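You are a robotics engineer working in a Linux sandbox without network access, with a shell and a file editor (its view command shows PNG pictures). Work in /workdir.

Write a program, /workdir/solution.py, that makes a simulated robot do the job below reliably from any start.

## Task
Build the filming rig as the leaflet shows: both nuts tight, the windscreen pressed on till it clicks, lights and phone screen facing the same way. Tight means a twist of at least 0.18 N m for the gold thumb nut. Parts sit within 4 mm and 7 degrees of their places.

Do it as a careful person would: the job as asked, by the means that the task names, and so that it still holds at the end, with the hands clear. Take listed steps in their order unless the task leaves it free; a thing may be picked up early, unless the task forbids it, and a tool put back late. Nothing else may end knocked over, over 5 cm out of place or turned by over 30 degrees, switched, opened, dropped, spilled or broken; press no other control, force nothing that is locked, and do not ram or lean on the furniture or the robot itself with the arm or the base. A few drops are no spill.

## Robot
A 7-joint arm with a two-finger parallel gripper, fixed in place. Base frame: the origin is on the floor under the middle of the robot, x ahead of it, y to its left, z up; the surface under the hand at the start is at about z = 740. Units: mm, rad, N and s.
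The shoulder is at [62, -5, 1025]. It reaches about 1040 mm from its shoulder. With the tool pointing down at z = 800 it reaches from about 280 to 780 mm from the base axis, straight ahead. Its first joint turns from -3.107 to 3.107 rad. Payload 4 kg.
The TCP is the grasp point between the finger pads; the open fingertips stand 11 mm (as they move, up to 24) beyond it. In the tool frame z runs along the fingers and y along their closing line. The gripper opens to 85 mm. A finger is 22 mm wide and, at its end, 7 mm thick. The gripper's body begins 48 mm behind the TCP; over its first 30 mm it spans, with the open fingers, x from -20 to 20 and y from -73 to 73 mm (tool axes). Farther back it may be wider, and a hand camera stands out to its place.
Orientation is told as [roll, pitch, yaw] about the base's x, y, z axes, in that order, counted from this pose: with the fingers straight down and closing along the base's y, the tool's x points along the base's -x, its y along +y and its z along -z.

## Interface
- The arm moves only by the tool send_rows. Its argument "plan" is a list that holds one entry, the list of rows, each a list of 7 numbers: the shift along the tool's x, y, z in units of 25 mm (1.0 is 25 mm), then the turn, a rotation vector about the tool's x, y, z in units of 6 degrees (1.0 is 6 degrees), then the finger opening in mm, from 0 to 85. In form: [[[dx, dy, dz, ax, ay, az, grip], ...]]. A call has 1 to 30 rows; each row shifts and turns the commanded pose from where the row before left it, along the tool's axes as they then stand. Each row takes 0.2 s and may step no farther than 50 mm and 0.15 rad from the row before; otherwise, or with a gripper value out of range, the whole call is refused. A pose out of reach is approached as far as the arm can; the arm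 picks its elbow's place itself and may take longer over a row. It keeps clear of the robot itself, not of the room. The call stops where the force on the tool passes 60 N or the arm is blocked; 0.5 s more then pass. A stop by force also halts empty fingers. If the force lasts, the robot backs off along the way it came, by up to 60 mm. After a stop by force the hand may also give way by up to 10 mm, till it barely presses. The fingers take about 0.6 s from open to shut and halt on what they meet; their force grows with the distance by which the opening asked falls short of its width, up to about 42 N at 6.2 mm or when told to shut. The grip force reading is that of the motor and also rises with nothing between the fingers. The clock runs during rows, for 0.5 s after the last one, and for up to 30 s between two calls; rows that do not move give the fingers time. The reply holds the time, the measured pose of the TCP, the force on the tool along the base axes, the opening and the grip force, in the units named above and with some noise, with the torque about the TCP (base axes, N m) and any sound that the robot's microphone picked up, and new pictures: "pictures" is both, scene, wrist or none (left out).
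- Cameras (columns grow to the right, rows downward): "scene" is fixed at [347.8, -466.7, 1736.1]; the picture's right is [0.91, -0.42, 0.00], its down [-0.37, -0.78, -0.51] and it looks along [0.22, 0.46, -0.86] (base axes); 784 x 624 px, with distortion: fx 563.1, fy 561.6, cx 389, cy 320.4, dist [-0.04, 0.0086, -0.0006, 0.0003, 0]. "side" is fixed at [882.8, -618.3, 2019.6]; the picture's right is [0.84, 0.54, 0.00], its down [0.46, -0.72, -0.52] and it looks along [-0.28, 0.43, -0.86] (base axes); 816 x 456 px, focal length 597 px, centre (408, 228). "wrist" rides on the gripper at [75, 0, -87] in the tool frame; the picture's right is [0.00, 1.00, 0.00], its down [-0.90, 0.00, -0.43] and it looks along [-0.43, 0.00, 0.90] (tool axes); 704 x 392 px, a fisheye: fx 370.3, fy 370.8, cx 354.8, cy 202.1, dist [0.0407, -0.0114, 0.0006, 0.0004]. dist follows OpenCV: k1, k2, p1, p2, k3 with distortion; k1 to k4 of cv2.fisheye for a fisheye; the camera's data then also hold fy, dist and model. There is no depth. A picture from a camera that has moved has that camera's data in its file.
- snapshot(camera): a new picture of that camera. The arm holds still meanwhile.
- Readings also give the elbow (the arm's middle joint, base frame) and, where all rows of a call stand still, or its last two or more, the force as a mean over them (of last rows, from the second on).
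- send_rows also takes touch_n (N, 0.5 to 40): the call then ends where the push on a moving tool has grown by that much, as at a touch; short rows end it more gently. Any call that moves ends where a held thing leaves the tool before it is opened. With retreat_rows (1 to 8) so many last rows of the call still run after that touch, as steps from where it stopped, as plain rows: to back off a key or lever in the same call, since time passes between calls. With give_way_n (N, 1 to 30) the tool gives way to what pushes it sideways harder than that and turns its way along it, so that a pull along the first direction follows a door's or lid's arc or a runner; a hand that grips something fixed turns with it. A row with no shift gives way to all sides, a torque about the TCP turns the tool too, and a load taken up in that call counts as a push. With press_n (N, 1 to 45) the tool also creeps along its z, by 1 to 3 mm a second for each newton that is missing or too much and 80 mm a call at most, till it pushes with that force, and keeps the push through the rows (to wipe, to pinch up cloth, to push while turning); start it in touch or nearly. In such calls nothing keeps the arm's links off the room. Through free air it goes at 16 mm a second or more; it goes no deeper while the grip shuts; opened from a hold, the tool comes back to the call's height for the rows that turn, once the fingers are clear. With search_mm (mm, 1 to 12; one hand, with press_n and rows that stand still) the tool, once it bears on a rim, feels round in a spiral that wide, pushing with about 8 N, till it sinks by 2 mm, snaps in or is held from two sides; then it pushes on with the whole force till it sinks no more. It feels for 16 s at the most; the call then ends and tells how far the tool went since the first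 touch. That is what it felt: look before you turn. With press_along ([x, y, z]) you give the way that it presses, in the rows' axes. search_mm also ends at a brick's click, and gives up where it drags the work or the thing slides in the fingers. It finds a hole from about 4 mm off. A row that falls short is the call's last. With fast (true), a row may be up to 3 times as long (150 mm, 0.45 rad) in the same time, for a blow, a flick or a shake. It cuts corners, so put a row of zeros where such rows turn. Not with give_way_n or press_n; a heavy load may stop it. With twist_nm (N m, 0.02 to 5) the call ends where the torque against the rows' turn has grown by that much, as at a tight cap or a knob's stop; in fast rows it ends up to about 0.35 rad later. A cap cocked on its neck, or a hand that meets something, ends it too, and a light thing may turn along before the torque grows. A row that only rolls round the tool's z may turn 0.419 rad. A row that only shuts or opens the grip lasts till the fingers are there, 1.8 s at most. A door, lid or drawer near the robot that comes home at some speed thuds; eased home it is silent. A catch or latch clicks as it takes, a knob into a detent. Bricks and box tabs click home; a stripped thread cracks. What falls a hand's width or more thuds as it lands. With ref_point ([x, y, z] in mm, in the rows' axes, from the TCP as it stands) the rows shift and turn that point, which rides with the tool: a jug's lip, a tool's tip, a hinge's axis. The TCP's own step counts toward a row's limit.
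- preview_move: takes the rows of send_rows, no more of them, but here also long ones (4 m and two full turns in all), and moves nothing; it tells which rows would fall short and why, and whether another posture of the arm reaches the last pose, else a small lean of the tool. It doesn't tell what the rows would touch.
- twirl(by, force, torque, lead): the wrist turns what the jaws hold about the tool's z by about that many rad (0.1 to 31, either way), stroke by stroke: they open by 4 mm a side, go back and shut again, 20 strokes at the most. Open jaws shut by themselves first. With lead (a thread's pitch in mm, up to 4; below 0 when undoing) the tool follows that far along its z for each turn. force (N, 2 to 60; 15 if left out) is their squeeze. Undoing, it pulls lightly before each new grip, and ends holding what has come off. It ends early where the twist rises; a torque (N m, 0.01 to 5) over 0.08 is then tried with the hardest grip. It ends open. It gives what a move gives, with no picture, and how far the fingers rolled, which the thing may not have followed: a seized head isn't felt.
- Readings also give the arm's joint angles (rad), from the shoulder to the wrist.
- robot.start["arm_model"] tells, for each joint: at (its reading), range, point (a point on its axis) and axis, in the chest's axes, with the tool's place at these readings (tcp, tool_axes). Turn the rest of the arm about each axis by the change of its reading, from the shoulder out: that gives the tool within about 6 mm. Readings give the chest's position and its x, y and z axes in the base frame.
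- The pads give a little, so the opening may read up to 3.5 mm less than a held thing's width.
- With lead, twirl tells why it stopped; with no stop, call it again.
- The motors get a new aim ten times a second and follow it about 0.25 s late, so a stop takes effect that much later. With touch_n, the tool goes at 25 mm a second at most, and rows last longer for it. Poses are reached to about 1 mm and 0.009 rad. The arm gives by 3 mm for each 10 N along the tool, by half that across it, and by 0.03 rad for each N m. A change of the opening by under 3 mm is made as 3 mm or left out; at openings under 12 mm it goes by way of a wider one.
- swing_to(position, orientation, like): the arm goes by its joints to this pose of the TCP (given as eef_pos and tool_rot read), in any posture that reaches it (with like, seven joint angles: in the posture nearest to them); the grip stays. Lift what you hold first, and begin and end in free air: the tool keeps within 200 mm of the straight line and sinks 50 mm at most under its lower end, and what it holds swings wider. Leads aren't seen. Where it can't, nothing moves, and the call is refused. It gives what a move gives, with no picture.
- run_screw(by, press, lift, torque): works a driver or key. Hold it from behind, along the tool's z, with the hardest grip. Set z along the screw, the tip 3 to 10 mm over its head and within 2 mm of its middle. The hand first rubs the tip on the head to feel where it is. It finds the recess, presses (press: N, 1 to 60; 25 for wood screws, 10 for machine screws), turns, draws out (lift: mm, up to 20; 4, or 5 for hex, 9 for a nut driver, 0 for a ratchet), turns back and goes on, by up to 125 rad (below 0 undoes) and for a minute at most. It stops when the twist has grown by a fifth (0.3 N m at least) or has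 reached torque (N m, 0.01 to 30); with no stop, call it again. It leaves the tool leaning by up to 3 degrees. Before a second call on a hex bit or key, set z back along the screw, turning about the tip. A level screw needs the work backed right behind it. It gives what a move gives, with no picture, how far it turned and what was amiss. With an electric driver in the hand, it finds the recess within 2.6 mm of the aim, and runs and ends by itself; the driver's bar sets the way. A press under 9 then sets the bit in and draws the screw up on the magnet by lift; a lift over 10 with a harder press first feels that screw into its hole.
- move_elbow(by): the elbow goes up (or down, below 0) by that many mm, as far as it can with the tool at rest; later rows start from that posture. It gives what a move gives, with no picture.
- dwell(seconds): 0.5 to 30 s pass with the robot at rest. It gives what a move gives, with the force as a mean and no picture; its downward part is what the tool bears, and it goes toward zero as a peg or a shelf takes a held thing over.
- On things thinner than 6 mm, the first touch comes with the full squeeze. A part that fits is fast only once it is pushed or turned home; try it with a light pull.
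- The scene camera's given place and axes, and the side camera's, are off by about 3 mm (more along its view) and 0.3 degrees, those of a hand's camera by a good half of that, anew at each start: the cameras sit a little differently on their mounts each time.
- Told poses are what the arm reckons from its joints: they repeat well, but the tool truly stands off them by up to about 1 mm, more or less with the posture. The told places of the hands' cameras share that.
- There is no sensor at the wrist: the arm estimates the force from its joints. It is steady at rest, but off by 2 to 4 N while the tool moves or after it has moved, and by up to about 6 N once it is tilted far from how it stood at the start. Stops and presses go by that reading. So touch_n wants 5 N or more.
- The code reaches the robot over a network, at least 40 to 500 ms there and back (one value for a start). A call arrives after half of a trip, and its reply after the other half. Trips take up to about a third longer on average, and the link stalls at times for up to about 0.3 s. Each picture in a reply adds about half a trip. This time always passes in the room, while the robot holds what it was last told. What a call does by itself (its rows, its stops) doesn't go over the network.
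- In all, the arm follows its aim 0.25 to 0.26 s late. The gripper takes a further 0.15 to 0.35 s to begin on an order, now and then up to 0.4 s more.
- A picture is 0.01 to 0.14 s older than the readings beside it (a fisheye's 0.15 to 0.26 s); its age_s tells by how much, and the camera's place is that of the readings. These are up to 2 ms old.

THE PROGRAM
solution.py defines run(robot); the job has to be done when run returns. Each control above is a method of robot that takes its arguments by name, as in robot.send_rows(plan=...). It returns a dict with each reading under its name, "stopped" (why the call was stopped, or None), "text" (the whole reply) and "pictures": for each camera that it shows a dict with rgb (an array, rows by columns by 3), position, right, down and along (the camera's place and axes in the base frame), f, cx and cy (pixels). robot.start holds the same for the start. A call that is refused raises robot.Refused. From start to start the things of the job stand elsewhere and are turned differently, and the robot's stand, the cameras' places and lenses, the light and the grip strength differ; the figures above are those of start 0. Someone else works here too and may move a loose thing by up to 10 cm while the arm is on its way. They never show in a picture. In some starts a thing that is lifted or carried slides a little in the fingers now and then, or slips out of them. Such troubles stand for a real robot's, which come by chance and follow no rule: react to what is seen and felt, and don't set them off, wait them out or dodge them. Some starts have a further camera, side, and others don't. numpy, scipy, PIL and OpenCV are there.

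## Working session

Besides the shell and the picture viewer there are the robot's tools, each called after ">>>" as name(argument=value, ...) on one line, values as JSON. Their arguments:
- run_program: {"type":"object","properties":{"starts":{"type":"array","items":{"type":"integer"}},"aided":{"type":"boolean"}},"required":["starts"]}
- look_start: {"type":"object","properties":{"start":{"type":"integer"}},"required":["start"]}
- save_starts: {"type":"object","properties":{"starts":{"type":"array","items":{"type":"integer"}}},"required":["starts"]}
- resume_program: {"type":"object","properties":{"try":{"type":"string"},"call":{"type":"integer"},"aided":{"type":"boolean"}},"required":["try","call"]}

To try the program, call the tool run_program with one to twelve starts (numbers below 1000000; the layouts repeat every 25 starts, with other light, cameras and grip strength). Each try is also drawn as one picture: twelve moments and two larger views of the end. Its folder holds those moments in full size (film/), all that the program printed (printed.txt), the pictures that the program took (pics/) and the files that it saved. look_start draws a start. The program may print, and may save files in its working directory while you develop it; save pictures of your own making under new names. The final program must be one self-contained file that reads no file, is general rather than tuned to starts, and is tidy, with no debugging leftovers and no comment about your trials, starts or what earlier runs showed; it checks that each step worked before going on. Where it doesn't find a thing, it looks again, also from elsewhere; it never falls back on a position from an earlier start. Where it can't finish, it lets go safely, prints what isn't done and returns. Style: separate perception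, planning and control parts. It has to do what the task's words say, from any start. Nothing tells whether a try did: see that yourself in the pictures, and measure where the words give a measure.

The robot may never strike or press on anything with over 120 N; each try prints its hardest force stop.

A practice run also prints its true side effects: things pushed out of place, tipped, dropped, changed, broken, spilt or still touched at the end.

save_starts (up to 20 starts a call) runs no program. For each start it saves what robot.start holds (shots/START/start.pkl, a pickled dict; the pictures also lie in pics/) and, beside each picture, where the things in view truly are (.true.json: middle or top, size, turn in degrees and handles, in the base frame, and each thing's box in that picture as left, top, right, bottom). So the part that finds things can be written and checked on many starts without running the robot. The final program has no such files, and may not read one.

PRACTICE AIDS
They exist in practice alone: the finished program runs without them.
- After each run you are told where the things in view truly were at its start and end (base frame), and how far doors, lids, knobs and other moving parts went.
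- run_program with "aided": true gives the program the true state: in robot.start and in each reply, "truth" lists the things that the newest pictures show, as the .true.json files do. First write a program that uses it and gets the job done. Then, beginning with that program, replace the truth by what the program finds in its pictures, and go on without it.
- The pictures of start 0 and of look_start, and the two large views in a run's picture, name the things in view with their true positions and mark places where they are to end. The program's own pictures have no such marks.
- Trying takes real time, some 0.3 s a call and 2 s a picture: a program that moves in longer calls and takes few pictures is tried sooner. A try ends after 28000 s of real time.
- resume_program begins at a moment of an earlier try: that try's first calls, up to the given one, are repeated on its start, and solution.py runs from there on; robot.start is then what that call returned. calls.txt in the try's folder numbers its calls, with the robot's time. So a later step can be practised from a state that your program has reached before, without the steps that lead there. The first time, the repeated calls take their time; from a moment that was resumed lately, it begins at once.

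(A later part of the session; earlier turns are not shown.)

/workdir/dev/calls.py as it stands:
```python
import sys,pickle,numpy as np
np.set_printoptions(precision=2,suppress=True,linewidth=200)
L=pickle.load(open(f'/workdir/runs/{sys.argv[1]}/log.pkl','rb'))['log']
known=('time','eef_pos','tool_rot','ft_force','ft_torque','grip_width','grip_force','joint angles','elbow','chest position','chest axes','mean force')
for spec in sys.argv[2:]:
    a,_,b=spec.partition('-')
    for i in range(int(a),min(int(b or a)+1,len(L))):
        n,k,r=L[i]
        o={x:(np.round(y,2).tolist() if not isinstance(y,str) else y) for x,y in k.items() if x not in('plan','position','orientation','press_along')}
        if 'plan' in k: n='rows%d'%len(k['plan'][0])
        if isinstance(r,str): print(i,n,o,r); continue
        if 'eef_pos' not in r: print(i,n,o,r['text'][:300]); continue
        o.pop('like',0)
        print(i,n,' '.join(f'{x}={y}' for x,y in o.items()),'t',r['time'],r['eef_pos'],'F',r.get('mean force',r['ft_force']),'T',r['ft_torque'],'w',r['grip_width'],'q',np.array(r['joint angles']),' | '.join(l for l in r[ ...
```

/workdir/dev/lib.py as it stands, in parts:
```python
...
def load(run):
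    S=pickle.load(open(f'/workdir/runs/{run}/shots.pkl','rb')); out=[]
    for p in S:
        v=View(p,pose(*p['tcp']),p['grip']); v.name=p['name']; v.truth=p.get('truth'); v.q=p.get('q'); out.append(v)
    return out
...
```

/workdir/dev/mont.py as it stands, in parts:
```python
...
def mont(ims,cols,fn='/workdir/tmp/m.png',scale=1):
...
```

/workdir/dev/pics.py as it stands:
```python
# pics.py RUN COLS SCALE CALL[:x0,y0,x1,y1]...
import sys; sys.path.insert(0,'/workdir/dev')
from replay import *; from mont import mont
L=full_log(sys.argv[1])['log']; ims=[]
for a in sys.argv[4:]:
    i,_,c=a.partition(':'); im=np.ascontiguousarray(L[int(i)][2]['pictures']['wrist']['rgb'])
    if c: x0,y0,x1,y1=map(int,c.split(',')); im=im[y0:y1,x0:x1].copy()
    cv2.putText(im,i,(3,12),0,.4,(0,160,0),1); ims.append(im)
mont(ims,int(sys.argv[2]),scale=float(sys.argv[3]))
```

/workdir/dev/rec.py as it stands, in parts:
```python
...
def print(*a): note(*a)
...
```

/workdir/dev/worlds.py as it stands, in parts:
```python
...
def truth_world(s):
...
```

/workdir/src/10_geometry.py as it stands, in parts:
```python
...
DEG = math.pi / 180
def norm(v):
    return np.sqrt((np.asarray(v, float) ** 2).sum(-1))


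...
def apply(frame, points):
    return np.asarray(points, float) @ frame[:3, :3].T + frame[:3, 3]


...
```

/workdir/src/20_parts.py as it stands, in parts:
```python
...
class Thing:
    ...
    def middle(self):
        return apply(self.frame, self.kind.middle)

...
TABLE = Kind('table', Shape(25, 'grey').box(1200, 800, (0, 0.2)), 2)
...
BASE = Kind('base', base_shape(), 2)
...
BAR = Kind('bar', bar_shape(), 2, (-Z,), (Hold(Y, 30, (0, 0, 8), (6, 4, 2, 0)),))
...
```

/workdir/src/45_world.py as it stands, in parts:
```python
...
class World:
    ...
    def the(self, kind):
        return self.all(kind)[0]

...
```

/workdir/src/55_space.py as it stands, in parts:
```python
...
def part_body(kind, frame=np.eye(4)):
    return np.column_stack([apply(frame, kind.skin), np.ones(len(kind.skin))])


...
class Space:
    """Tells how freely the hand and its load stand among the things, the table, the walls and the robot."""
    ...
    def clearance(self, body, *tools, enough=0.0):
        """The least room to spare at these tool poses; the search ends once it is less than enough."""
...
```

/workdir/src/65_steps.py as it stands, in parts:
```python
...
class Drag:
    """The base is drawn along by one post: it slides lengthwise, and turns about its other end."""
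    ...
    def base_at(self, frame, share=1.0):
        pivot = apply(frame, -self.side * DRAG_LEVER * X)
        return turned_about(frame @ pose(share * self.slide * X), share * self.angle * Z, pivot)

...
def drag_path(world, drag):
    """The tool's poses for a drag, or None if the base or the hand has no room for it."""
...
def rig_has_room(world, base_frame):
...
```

```bash
cd /workdir; sort -n tmp/w.txt | uniq | head -40; cat runs/013*/notes.txt | cut -c1-130 | grep -v "^chest\|^elbow"
```

```text
0 front   95 0.4 0.1 0.0 0.0 1.3 2.6 0.1 0.2 0.1 0.6 0.1 0.1 0.4 2+1s  
1 front  -11 0.1  XX 0.0 0.1 5.8  XX 0.1 0.1  XX 1.0 1.0 0.3 0.0 14+10s   | bar NONE | microphone mount 8.1 | fill light 9.2 5.4
2 front    7 0.1  XX 0.0 0.0 0.4 2.3 0.0  XX 0.2 0.3 0.1  XX 0.2 81+8s   | bar NONE
3 front   93 0.1 0.1 0.0 0.0 0.3 5.5 0.2 0.1 0.0 1.1 4.4 0.1 0.7 4+2s   | fill light 9.8
4 front    0 0.3 1.0 0.0 0.0 0.9 8.1 0.0  XX 0.2 0.3 4.3  XX 0.7 7+5s   | fill light 10.3 6.5
5 front  -71 1.1  XX 0.0 0.1 0.3  XX 0.2 0.5  XX 0.0 4.3 0.2 0.0 120+115s   | bar NONE | fill light 9.1 5.5
6 front  123 1.4 0.5 0.0 1.9 0.9 5.5 0.3 0.2 0.0 0.2 0.0 0.2 0.8 5+5s   | fill light 11.5 5.8
7 front  135 0.1 0.4 0.0 5.5 0.6 5.6 0.7 0.0 0.0 0.2 0.1 0.2 5.5 12+8s   | thumb nut 3.9 | fill light 9.2 5.7 | windscreen 3.5
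8 front  -96 0.1 0.1 0.0 0.2 0.4 5.5 0.1 0.7 0.0 0.1 0.0 0.1 0.1 4+3s   | fill light 8.0
9 front  177 0.3 0.0 0.0 0.0 0.4 5.5 0.1 0.1 0.1 0.5 0.1 0.2 0.0 4+4s   | fill light 9.6 6.0
10 front  -59 0.1 0.1 0.0 0.1 0.4 5.5 0.1 0.5 0.0 0.3 0.1 0.2 0.3 4+4s   | fill light 9.7 6.0
11 front    0 0.1 1.2 0.0 5.5 0.7 7.0 0.0  XX 0.4 1.3 0.9  XX 0.4 9+3s   | thumb nut 3.6
12 front    7 1.1  XX 0.0 0.0 0.3 2.3 0.6  XX 0.0 0.5 0.1  XX 0.7 103+7s   | bar NONE
13 front  165 0.2 0.0 0.0 0.0 1.4 5.5 0.1 0.1 0.7 0.5 3.4 0.2 0.5 9+4s   | fill light 5.9
14 front  -78 0.2 0.1 0.0 0.1 1.8 5.5 0.1 0.5 0.0 0.6 0.2 0.2 0.0 4+4s   | fill light 9.2 5.6
15 front -180 0.6  XX 0.0 0.1 5.8 7.9 0.0  XX  XX 0.1 2.7 0.4 0.1 92+12s   | bar NONE | microphone mount 3.5 | fill light 5.6
16 front  133 0.1  XX 0.0 0.0 2.1  XX 2.8 0.8 0.1 0.1 2.5  XX 0.1 132+119s   | bar NONE | fill light 7.3
17 front  -27 0.5 1.9 0.0  XX 5.8 5.9 2.4  XX 0.2 0.1 0.2 0.2 0.0 88+59s   | thumb nut NONE | microphone mount NONE | fill light NONE
18 front  -34 0.2 0.1 0.0 0.0 0.3 5.5 0.1 0.6 0.2 1.2 0.6 0.2 0.0 4+26s   | fill light NONE
19 front -154 0.5 0.4 0.0 5.5 0.3 5.5 0.2 0.1 0.0 0.6 0.1 0.2 0.1 6+4s   | thumb nut 3.6 | fill light 9.0 5.4
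21 front   89 0.1 3.6 0.0 0.1 0.2 2.2 1.3  XX 0.0 0.5 0.0 0.1 0.3 49+2s  
22 front  149 0.1 3.7 0.0 0.0 0.3 5.5 0.1  XX  XX 1.1 4.5 0.2 2.9 8+5s   | fill light 9.1 5.4
23 front -161 5.6 0.4 0.0 5.5 0.8 0.4 0.1 0.1 3.3 0.2 0.5 0.2 0.2 8+5s   | battery 6.2 | thumb nut 3.6
24 front    0 0.2  XX 0.0 5.5 0.4  XX 0.0 3.1  XX 0.4 1.3 1.1 0.1 30+14s   | bar NONE | thumb nut 3.6
[0] === seat 5 fill light t 692.9 cpu 0.62
[0] take fill light cost 6.09 final False w 62 tilts 45 45
[6]   refit fill light 0.62(0.64/0.99/193) [-0.29  0.01 -0.12] [0.   0.01 0.26]
[8]   refit fill light 0.64(0.66/0.99/329) [ 0.1   0.24 -0.18] [-0.01  0.03 -0.03]
[16]   load 0.82(0.86/1.00/116)  [0.18 0.16 0.02] [-0.04 -0.03  0.21]
[20] take fill light cost 0.36 final True w 62 tilts 15 15
[25]   refit fill light 0.56(0.57/1.00/302) [-2.76  0.37 -1.62] [-0.09  0.12 -0.66]
[27]   refit fill light 0.54(0.55/0.99/588) [ 0.65 -0.16  1.24] [-0.09  0.19  0.48]
[33]   load 0.54(0.58/0.96/246)  [ 0.24  0.09 -0.01] [-0.03  0.   -0.02]
[33]   refit bar 0.81(0.87/0.96/226) [-0.41 -0.26  0.17] [ 0.14  0.15 -0.32]
[35]   load 0.55(0.61/0.92/247)  [0.04 0.03 0.04] [-0.03 -0.17  0.1 ]
[35]   refit bar 0.84(0.87/0.98/344) [ 0.05 -0.07  0.26] [ 0.21 -0.02 -0.01]
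[36] fill light short -0.6 [0.16 0.77] [1.08 2.56 6.76]
[37]    press [ 0.16  0.57 -0.56] [-0.12  1.76 11.36] None
[41] === seat 6 phone cradle t 780.6 cpu 7.65
[41] take phone cradle cost 0.14 final True w 77 tilts 8 7
[46]   refit phone cradle 0.44(0.64/0.70/274) [-0.    0.24 -1.29] [-0.04  0.06  0.28]
[46]   NEAR phone cradle 0.42(0.63/0.69/274) [ 0.11 -0.02 -0.4 ] [0.02 0.05 0.39]
[48]   refit phone cradle 0.46(0.61/0.76/533) [-0.22 -0.37  0.46] [ 0.01  0.03 -0.11]
[48]   NEAR phone cradle 0.45(0.60/0.76/533) [-0.11 -0.4   0.85] [ 0.08  0.   -0.07]
[55]   load 0.53(0.62/0.88/196)  [-0.14 -0.01 -0.04] [-0.02 -0.32  0.08]
[55]   refit bar 0.69(0.86/0.82/217) [ 0.15  0.45 -0.17] [-0.11 -0.03 -0.01]
[57]   load 0.49(0.57/0.89/196)  [-0.18  0.01 -0.03] [-0.03 -0.32  0.04]
[57]   refit bar 0.75(0.85/0.90/403) [ 0.11 -0.06 -0.02] [-0.11  0.    0.01]
[58] phone cradle short -0.6 [ 0.13 -0.36] [0.37 0.9  1.53]
[59]    press [ 0.23 -0.36 -0.64] [-0.33  0.2   2.03] stopped in row 5: the force on the tool changed by as much as was asked; the
[63] === seat 7 ring light t 831.2 cpu 14.6
[63] take ring light cost 0.48 final True w 18.4 tilts 7 8
[68]   refit ring light 0.82(0.88/0.97/167) [-0.27 -0.24  0.01] [-0.23  0.03  0.1 ]
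[70]   refit ring light 0.86(0.90/0.98/247) [ 0.16 -0.11 -0.32] [0.02 0.03 0.04]
[77]   load 0.48(0.54/1.00/44)  [-0.3   0.15  0.03] [-0.03 -0.07  0.16]
[77]   refit bar 0.43(0.76/0.60/82) [ 0.   -1.06 -0.09] [ 0.03 -0.07 -0.03]
[79]   load 0.59(0.67/1.00/44)  [-0.25  0.13  0.02] [-0.02 -0.06  0.14]
[79]   refit bar 0.43(0.76/0.60/82) [-0.08  0.07 -0.13] [ 0.03 -0.1  -0.  ]
[80] ring light short 0.6 [ 0.54 -0.02] [-1.01  0.35  0.4 ]
[81]    press [ 0.64 -0.02  0.57] [-0.51  0.25  1.4 ] stopped in row 5: the force on the tool changed by as much as was asked; the
[85] === seat 8 microphone t 884.3 cpu 15.87
[85] take microphone cost 0.05 final True w 21.6 tilts 7 7
[89]   refit microphone 0.42(0.69/0.67/54) [ 1.19 -0.73  0.07] [-0.01  0.01 -0.  ]
[91]   refit microphone 0.43(0.71/0.64/105) [-0.6   0.53  0.99] [ 0.08  0.19 -0.02]
[97]   load 0.52(0.70/0.84/49)  [ 0.29 -0.09  0.02] [0.02 0.11 0.01]
[97]   refit microphone mount 0.52(0.84/0.65/135) [-0.12  0.76 -0.21] [0.01 0.07 0.15]
[99]   load 0.55(0.76/0.81/50)  [-0.01 -0.14 -0.01] [ 0.05 -0.06  0.03]
[99]   refit microphone mount 0.54(0.87/0.64/188) [ 0.03 -0.07 -0.17] [-0.11  0.02 -0.05]
[100] microphone short 1.1 [0.42 0.12] [-1.72 -0.98  7.62]
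[101]    press [0.72 0.42 1.07] [-2.72 -1.38 12.92] None
[105] === seat 9 phone t 923.4 cpu 17.16
[105] take phone cost 0.63 final True w 68 tilts 23 23
[110]   refit phone 0.43(0.82/0.54/166) [ 0.22 -1.01  0.79] [-0.14 -0.11 -0.71]
[112]   refit phone 0.50(0.84/0.60/336) [ 0.15  0.19 -0.04] [-0.08 -0.02 -0.32]
[119]   load 0.28(0.78/0.37/165)  [ 0.21 -0.17 -0.2 ] [ 0.05  0.24 -0.09]
[119]   refit phone cradle 0.49(0.70/0.72/229) [ 0.46  0.43 -0.18] [-0.08 -0.03 -0.37]
[121]   load 0.28(0.83/0.35/165)  [ 0.17 -0.21 -0.17] [ 0.05  0.22 -0.13]
[121]   refit phone cradle 0.52(0.65/0.80/425) [-0.02 -0.35 -0.37] [-0.18  0.08  0.07]
[122] phone short 0.9 [0.15 0.  ] [ 0.71 -0.61  3.87]
[123]    press [0.05 0.1  0.75] [ 1.31 -0.61  4.17] stopped in row 6: the force on the tool changed by as much as was asked; the c
[127] === seat 10 light filter t 977.6 cpu 18.84
[127] take light filter cost 0.08 final True w 3 tilts 7 8
[132]   refit light filter 0.63(0.69/0.97/94) [ 0.17 -0.66  0.09] [ 0.06 -0.07 -0.42]
[134]   refit light filter 0.71(0.78/0.94/173) [ 0.33 -0.24  0.77] [ 0.04 -0.08 -0.28]
[141]   load 0.22(0.75/0.37/21)  [0.16 0.04 0.01] [-0.01  0.05  0.03]
[141]   refit fill light 0.60(0.62/0.98/221) [-0.03 -0.1  -0.41] [ 0.29  0.14 -0.18]
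[143]   load 0.24(0.53/0.58/24) SLIP [-1.94 -0.56  6.6 ] [ 0.42  0.04 -0.34]
[143]   refit fill light 0.56(0.59/0.98/265) [-0.22  0.29 -0.43] [0.19 0.16 0.54]
[144] light filter short 3.9 [0.09 0.32] [-0.16 -0.24  1.28]
[145]    press [-0.01 -0.08 -3.28] [-1.46 -0.44  8.08] None
[149] === seat 11 pop shield t 1020.8 cpu 19.96
[149] take pop shield cost 0.15 final True w 6 tilts 0 0
[153]   refit pop shield 0.72(0.83/0.91/100) [0.14 0.03 0.01] [-0.09 -0.02 -0.28]
[155]   refit pop shield 0.67(0.81/0.85/161) [ 0.07 -0.13  0.17] [-0.05  0.03  0.03]
[161]   load 0.39(0.74/0.61/37)  [-0.05  0.01  0.  ] [ 0.02 -0.06  0.07]
[161]   refit microphone mount 0.69(0.85/0.85/124) [ 0.    0.65 -0.03] [ 0.03  0.05 -0.06]
[163]   load 0.53(0.72/0.89/30) SLIP [-1.52 -0.25 -1.86] [ 0.16 -2.53  0.15]
[163]   refit microphone mount 0.72(0.83/0.89/224) [ 0.26 -0.27  0.47] [0.07 0.01 0.39]
[164] pop shield short 13.5 [ 0.54 -0.56] [ 0.07 -0.51  1.39]
[165]    search [ 0.64 -1.66 11.76] [-0.44 -0.47  7.8 ] None
[166]    press [ 1.04 -1.66 12.16] [0.47 1.79 3.59] stopped in row 7: the force on the tool changed by as much as was asked; the c
[170] === seat 12 windscreen t 1076.1 cpu 20.86
[170] take windscreen cost 0.44 final True w 40 tilts 23 22
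[174]   refit windscreen 0.54(0.92/0.66/49) [ 1.24  1.15 -1.35] [0.02 0.04 0.  ]
[176]   refit windscreen 0.51(0.91/0.60/92) [-0.25  0.14 -1.15] [ 0.02  0.02 -0.02]
[182]   load 0.25(0.82/0.36/33) SLIP [-1.78 -0.09  7.79] [0.12 8.5  0.04]
[182]   refit microphone 0.29(0.78/0.42/42) [-0.62 -0.09  0.24] [ 0.07 -0.03  0.  ]
[184]   load 0.26(0.83/0.37/33)  [0.06 0.04 0.01] [-0.01  0.03 -0.01]
[184]   refit microphone 0.29(0.79/0.42/42) [0.07 0.03 0.19] [ 0.04 -0.02 -0.  ]
[185] windscreen short -3.6 [-0.19  0.66] [ 0.8  -1.07  4.33]
[186]    press [-0.09  0.46 -9.2 ] [0.7  0.13 2.73] None
```

View /workdir/runs/013_start0/film.png

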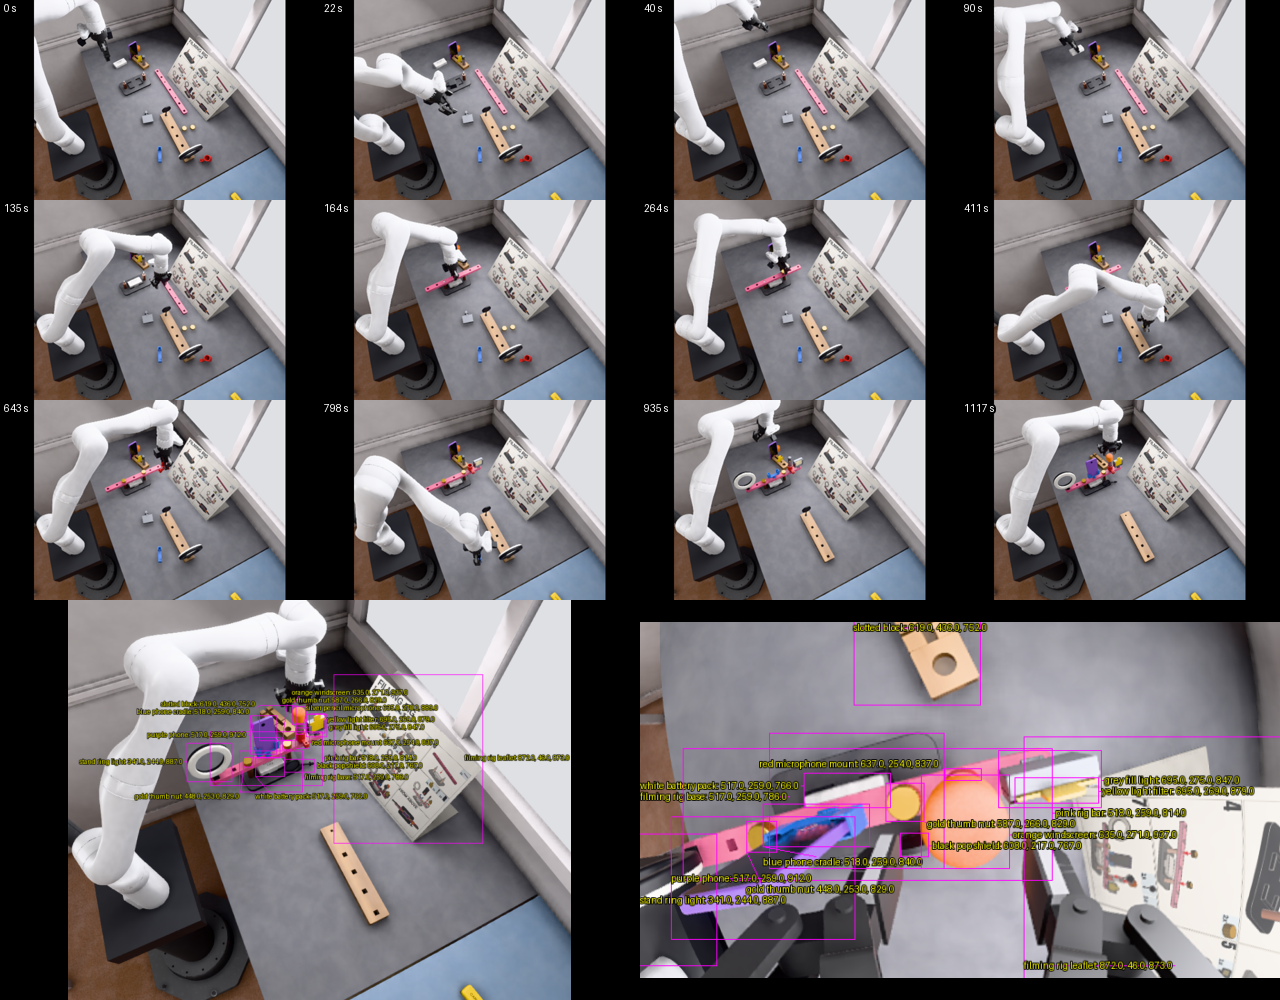

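```bash
cd /workdir; python3 - <<'E'
import pickle,numpy as np
L=pickle.load(open('runs/013_start0/log.pkl','rb'))['log'];L=[x for x in L if not isinstance(x[2],str)]
G={}
for a,b in zip(L,L[1:]):
    k=b[0]+''.join(' '+x for x in('pictures','touch_n','press_n') if x in b[1]); G.setdefault(k,[]).append((b[2]['real'],b[2]['time']-a[2]['time']))
for k,v in G.items(): print(k,len(v),np.sum(v,0))
E
c=:170,60,540,392; python3 dev/pics.py 013_start0 4 1.1 79$c 99$c 121$c 143$c 161$c 163$c 184$c 190$c; python3 dev/calls.py 013_start0 144-145 177-178 185-188 | cut -c1-110
```

```text
send_rows 95 [147.51054478 169.8       ]
swing_to 25 [ 72.92122722 102.6       ]
send_rows pictures 43 [62.97803307 52.6       ]
send_rows touch_n 26 [99.11560965 81.        ]
send_rows press_n 1 [48.03947639 17.4       ]
144 rows22 touch_n=10 t 1013.2 [694.0, 268.0, 926.6] F [0.0, -1.2, 0.7] T [0.29, 0.1, 0.27] w 2.3 q [ 0.43  0.
145 rows7 touch_n=15 t 1015.4 [693.9, 267.6, 919.4] F [-1.3, -1.4, 7.5] T [0.39, 0.16, 0.22] w 2.3 q [ 0.43  0
177 rows8 touch_n=14 t 1090.0 [651.0, 555.9, 770.3] F [0.6, -1.2, -1.1] T [0.21, -0.11, 0.21] w 56.4 q [ 0.75 
178 rows2  t 1092.2 [651.2, 556.2, 770.1] F [-0.45, -1.45, -0.14] T [0.37, -0.44, 0.09] w 37.2 q [ 0.75  1.24 
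185 rows17 touch_n=10 t 1109.5 [634.3, 272.0, 946.9] F [-0.3, -2.5, 3.4] T [0.28, -0.07, 0.2] w 38.4 q [ 0.35 
186 rows2 touch_n=15 t 1110.8 [634.4, 271.8, 941.3] F [-0.4, -1.3, 1.8] T [0.21, -0.06, 0.13] w 38.7 q [ 0.35 
187 rows1  t 1111.8 [634.4, 271.4, 941.4] F [-0.5, -1.5, 0.6] T [0.24, -0.1, 0.12] w 38.7 q [ 0.35  0.77  0.02
188 rows2  t 1113.3 [634.4, 271.5, 941.3] F [-0.34, -1.33, 0.07] T [0.22, -0.08, 0.12] w 48.4 q [ 0.35  0.77  
```

View /workdir/tmp/m.png

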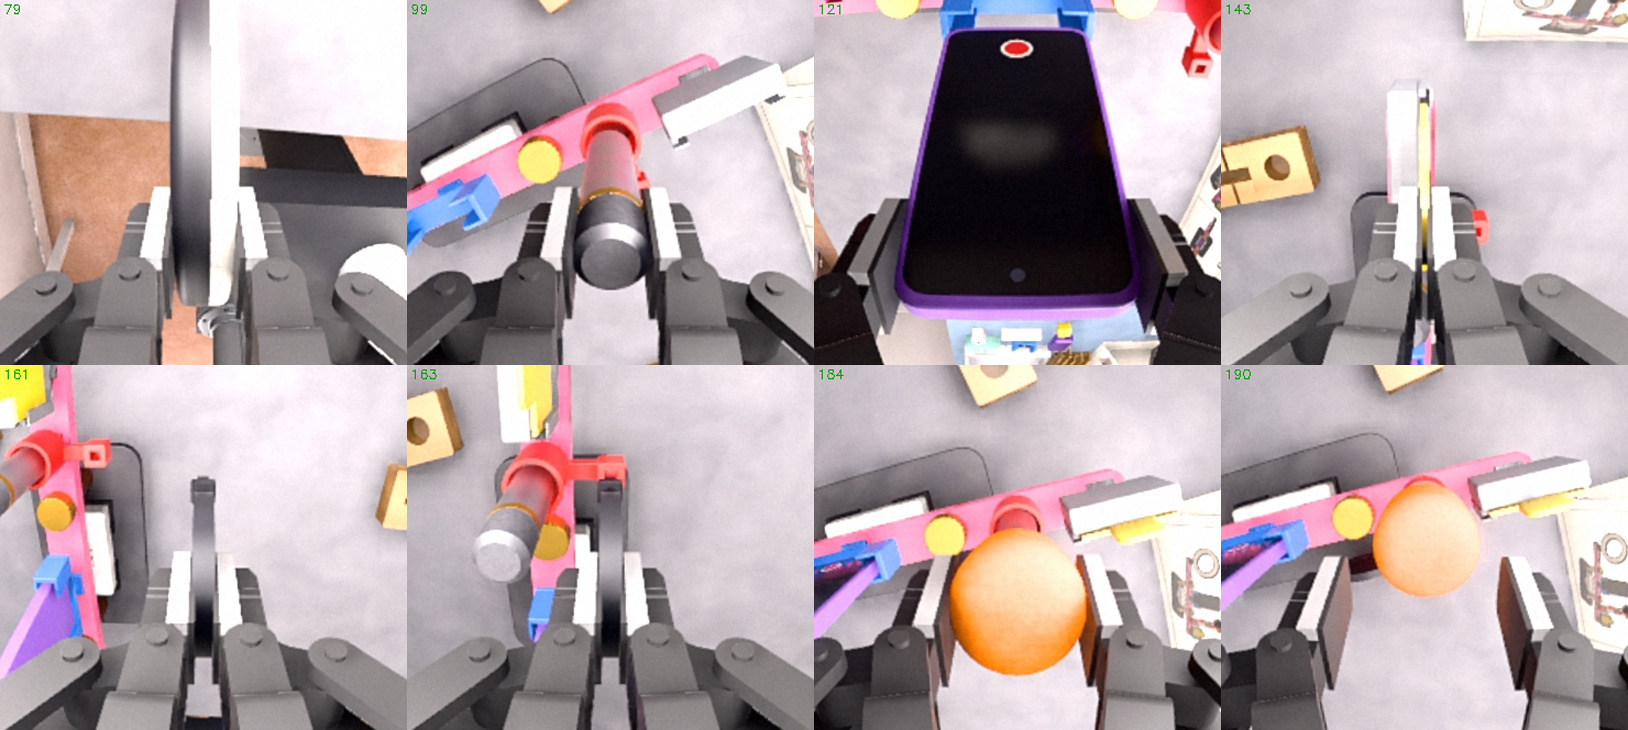

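```bash
cd /workdir; export OMP_NUM_THREADS=1 OPENBLAS_NUM_THREADS=1; cat > dev/plan.py <<'E'
# plan views of worlds
def plan_view(W,extra=(),s=.42):
    im=np.full((int(950*s),int(1400*s),3),255,np.uint8); px=lambda p:np.c_[(850-p[:,1])*s,(1100-p[:,0])*s].astype(np.int32)
    cv2.polylines(im,[cv2.convexHull(px(apply(W.table,TABLE.skin)))],True,(0,0,0))
    for t,col in [(t,None) for t in W.things]+[(t,(255,0,0)) for t in extra]:
        P=apply(t.frame,t.kind.skin); cv2.polylines(im,[cv2.convexHull(px(P))],True,col or ((0,0,255) if P[:,2].max()>800 else (0,130,0)))
        if not col and 'block' not in t.kind.name: cv2.putText(im,t.kind.name.replace('microphone ','').replace('phone ','').replace('light ','').replace('thumb ','')[:4],tuple(px(t.middle[None])[0]-(12,-3)),0,.35,(0,0,0))
    return im
E
cat > tmp/a.py <<'E'
__name__='x'
exec(open('/workdir/dev/worlds.py').read()); exec(open('/workdir/dev/plan.py').read())
ims=[]
for s in (1,2,4,5,11,12,15,16,17,21,22,24):
    W=truth_world(s);b=W.the(BASE);im=plan_view(W,[Thing(BAR,b.frame)]);cv2.putText(im,str(s),(5,20),0,.7,(0,0,0));ims.append(im)
    D=[Drag(side, angle * DEG, slide) for side in (1, -1) for angle in (0, 8, -8, 16, -16, 23, -23) for slide in (0, 15, -15, 28, -28, 40, -40)]
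    D=[d for d in D if norm(d.base_at(b.frame)[:3,3]-b.frame[:3,3])<44]; P=[d for d in D if drag_path(W,d)]
    print(s,len(D),len(P),sum(rig_has_room(W,d.base_at(b.frame)) for d in P),sum(rig_has_room(W,d.base_at(b.frame)) for d in D), Space(W,b).clearance(part_body(BASE),b.frame))
mont(ims,3)
E
python3 tmp/a.py
```

```text
1 74 0 0 42 -1.0
2 74 0 0 23 -1.0
4 74 0 0 33 -1.0
5 74 0 0 26 -1.0
11 74 0 0 18 -1.0
12 74 0 0 20 -1.0
15 74 0 0 27 -1.0
16 74 0 0 20 -1.0
17 74 0 0 0 -1.0
21 74 0 0 31 -1.0
22 74 0 0 47 -1.0
24 74 0 0 27 -1.0
```

View /workdir/tmp/m.png

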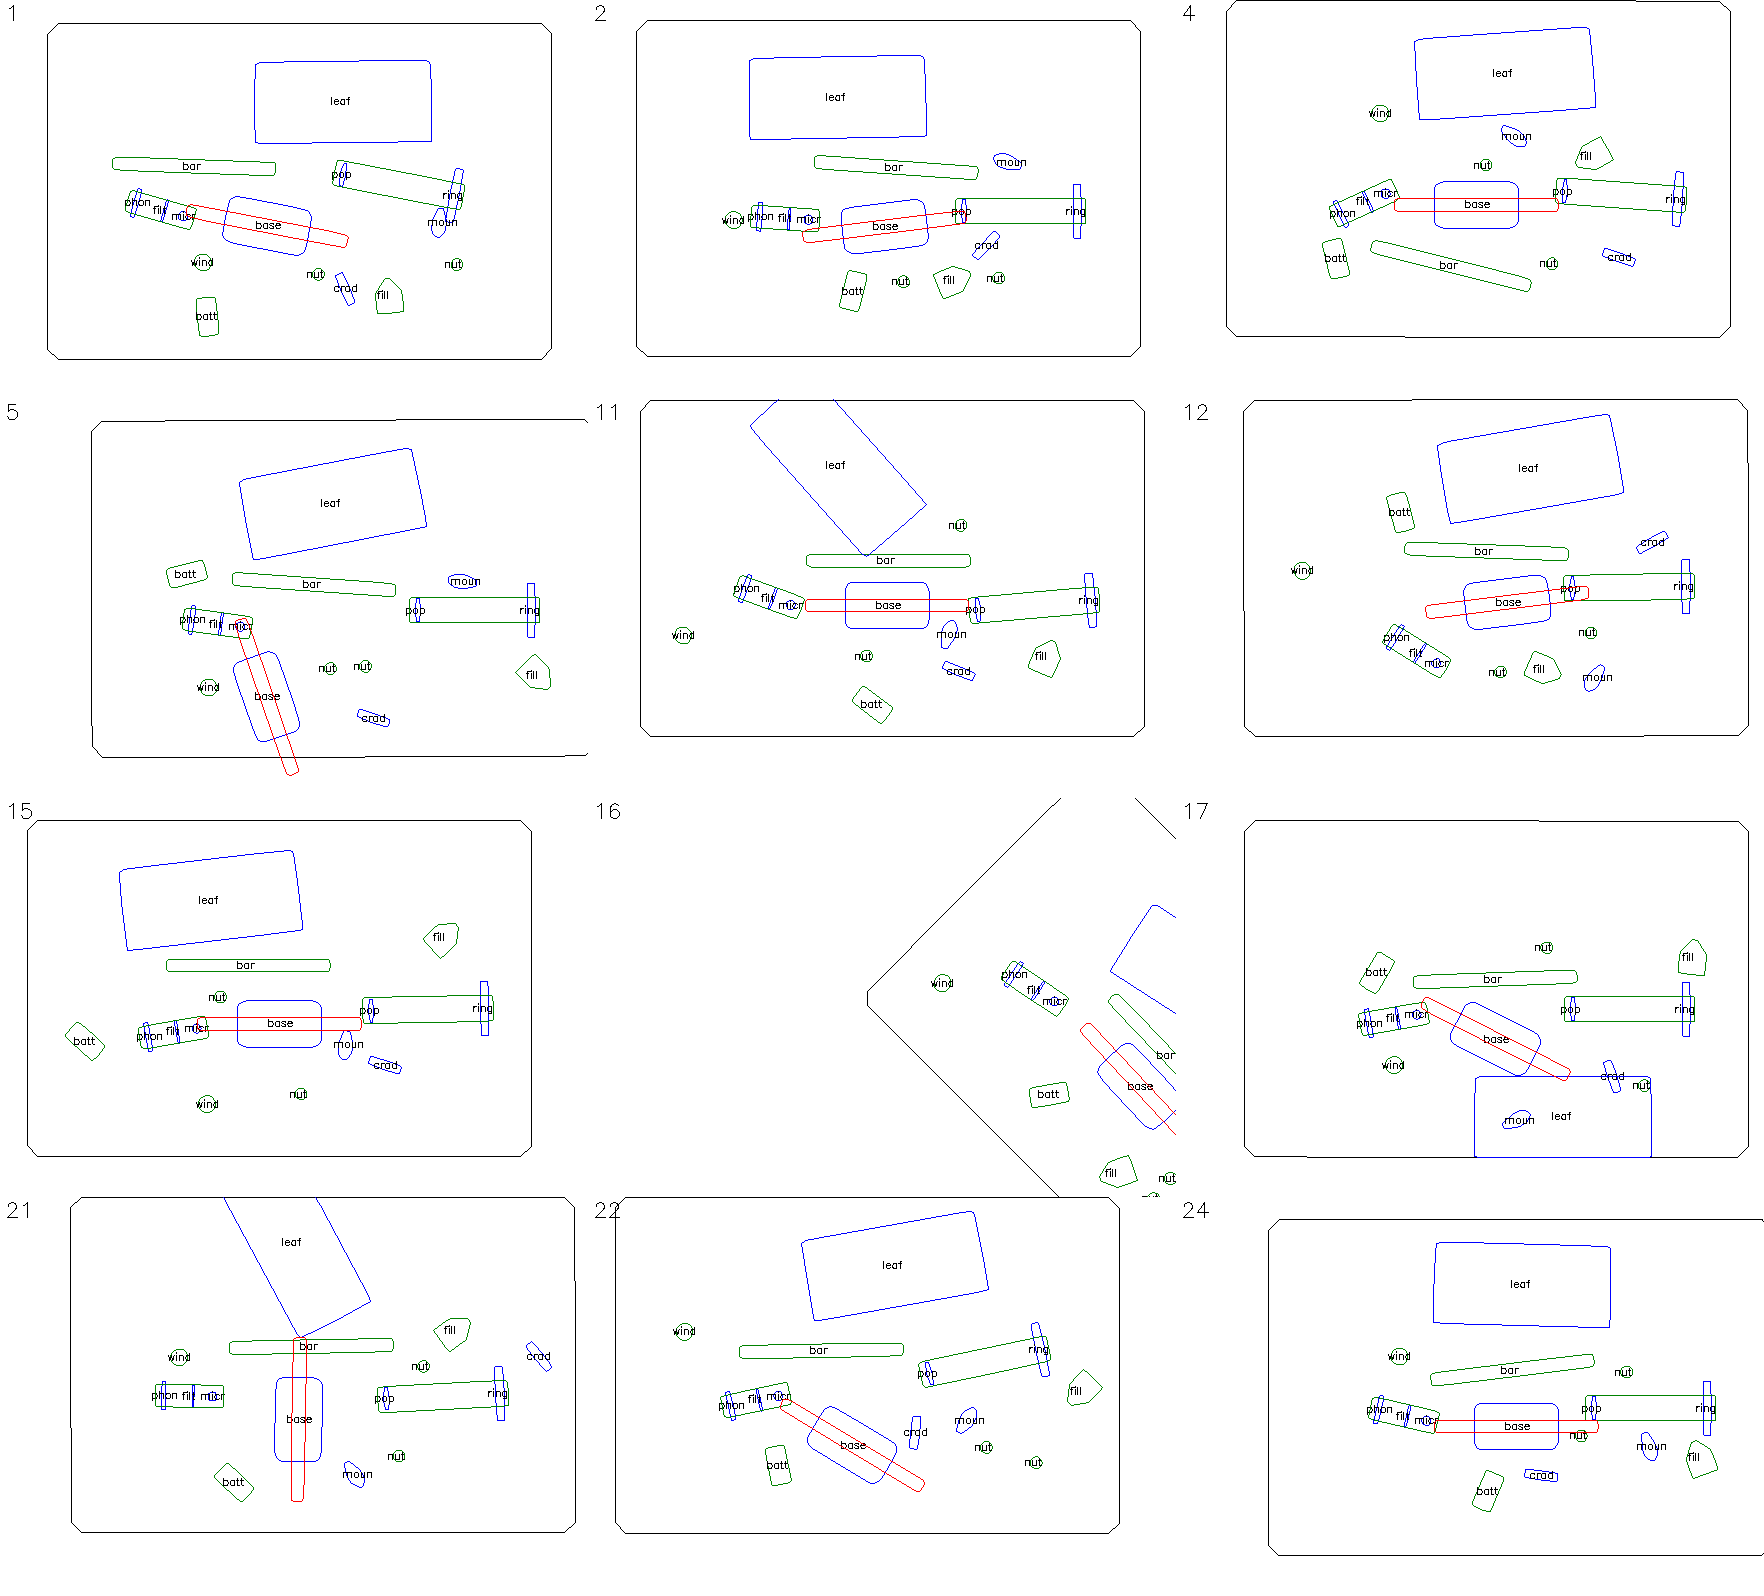

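```bash
cd /workdir; ls; ls src dev; wc -l src/*; cat dev/build.sh; ls runs | tail -30
```

```text
__pycache__
dev
pics
runs
shots
solution.py
src
start0
tmp
dev:
base.py
build.sh
calls.py
cmdpose.py
crop.py
det.py
e1.py
e2.py
e3.py
e4.py
e5.py
e6.py
e7.py
ed.py
kin.py
lib.py
models.py
mont.py
pics.py
plan.py
rec.py
replay.py
worlds.py

src:
00_head.py
10_geometry.py
20_parts.py
30_camera.py
40_finding.py
45_world.py
47_closeup.py
50_kinematics.py
55_space.py
60_grasps.py
65_steps.py
70_arm.py
75_worker.py
90_job.py
   12 src/00_head.py
  259 src/10_geometry.py
  238 src/20_parts.py
  250 src/30_camera.py
  212 src/40_finding.py
   99 src/45_world.py
   57 src/47_closeup.py
   61 src/50_kinematics.py
  135 src/55_space.py
  138 src/60_grasps.py
  167 src/65_steps.py
   88 src/70_arm.py
  170 src/75_worker.py
   31 src/90_job.py
 1917 total
#!/bin/bash
# usage: build.sh final | build.sh STOP [RUN SEAT]
cd /workdir
if [ "$1" = final ]; then cat src/*.py > solution.py; else
cat src/*.py dev/rec.py $EXTRA > solution.py
python3 - "$@" >> solution.py <<'P'
import sys,pickle,base64
print('STOP =',sys.argv[1]); s=None
if len(sys.argv)>2:
    k=sys.argv[3]; n,s=pickle.load(open(f'runs/{sys.argv[2]}/log.pkl','rb'))['states'][k if k=='end' else int(k)]; s=base64.b64encode(pickle.dumps(s)); print('resume at own call',n,file=sys.stderr)
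print('STATE =',s)
P
fi
python3 -m py_compile solution.py && wc -l solution.py
003_start5
004_start2
005_start2
006_start9
007_start23
007_start3
008_start2
009_start25
009_start28
010_start12
010_start26
010_start27
010_start29
010_start32
010_start35
010_start41
010_start43
010_start46
010_start48
011_start8
012_start0
013_start0
```

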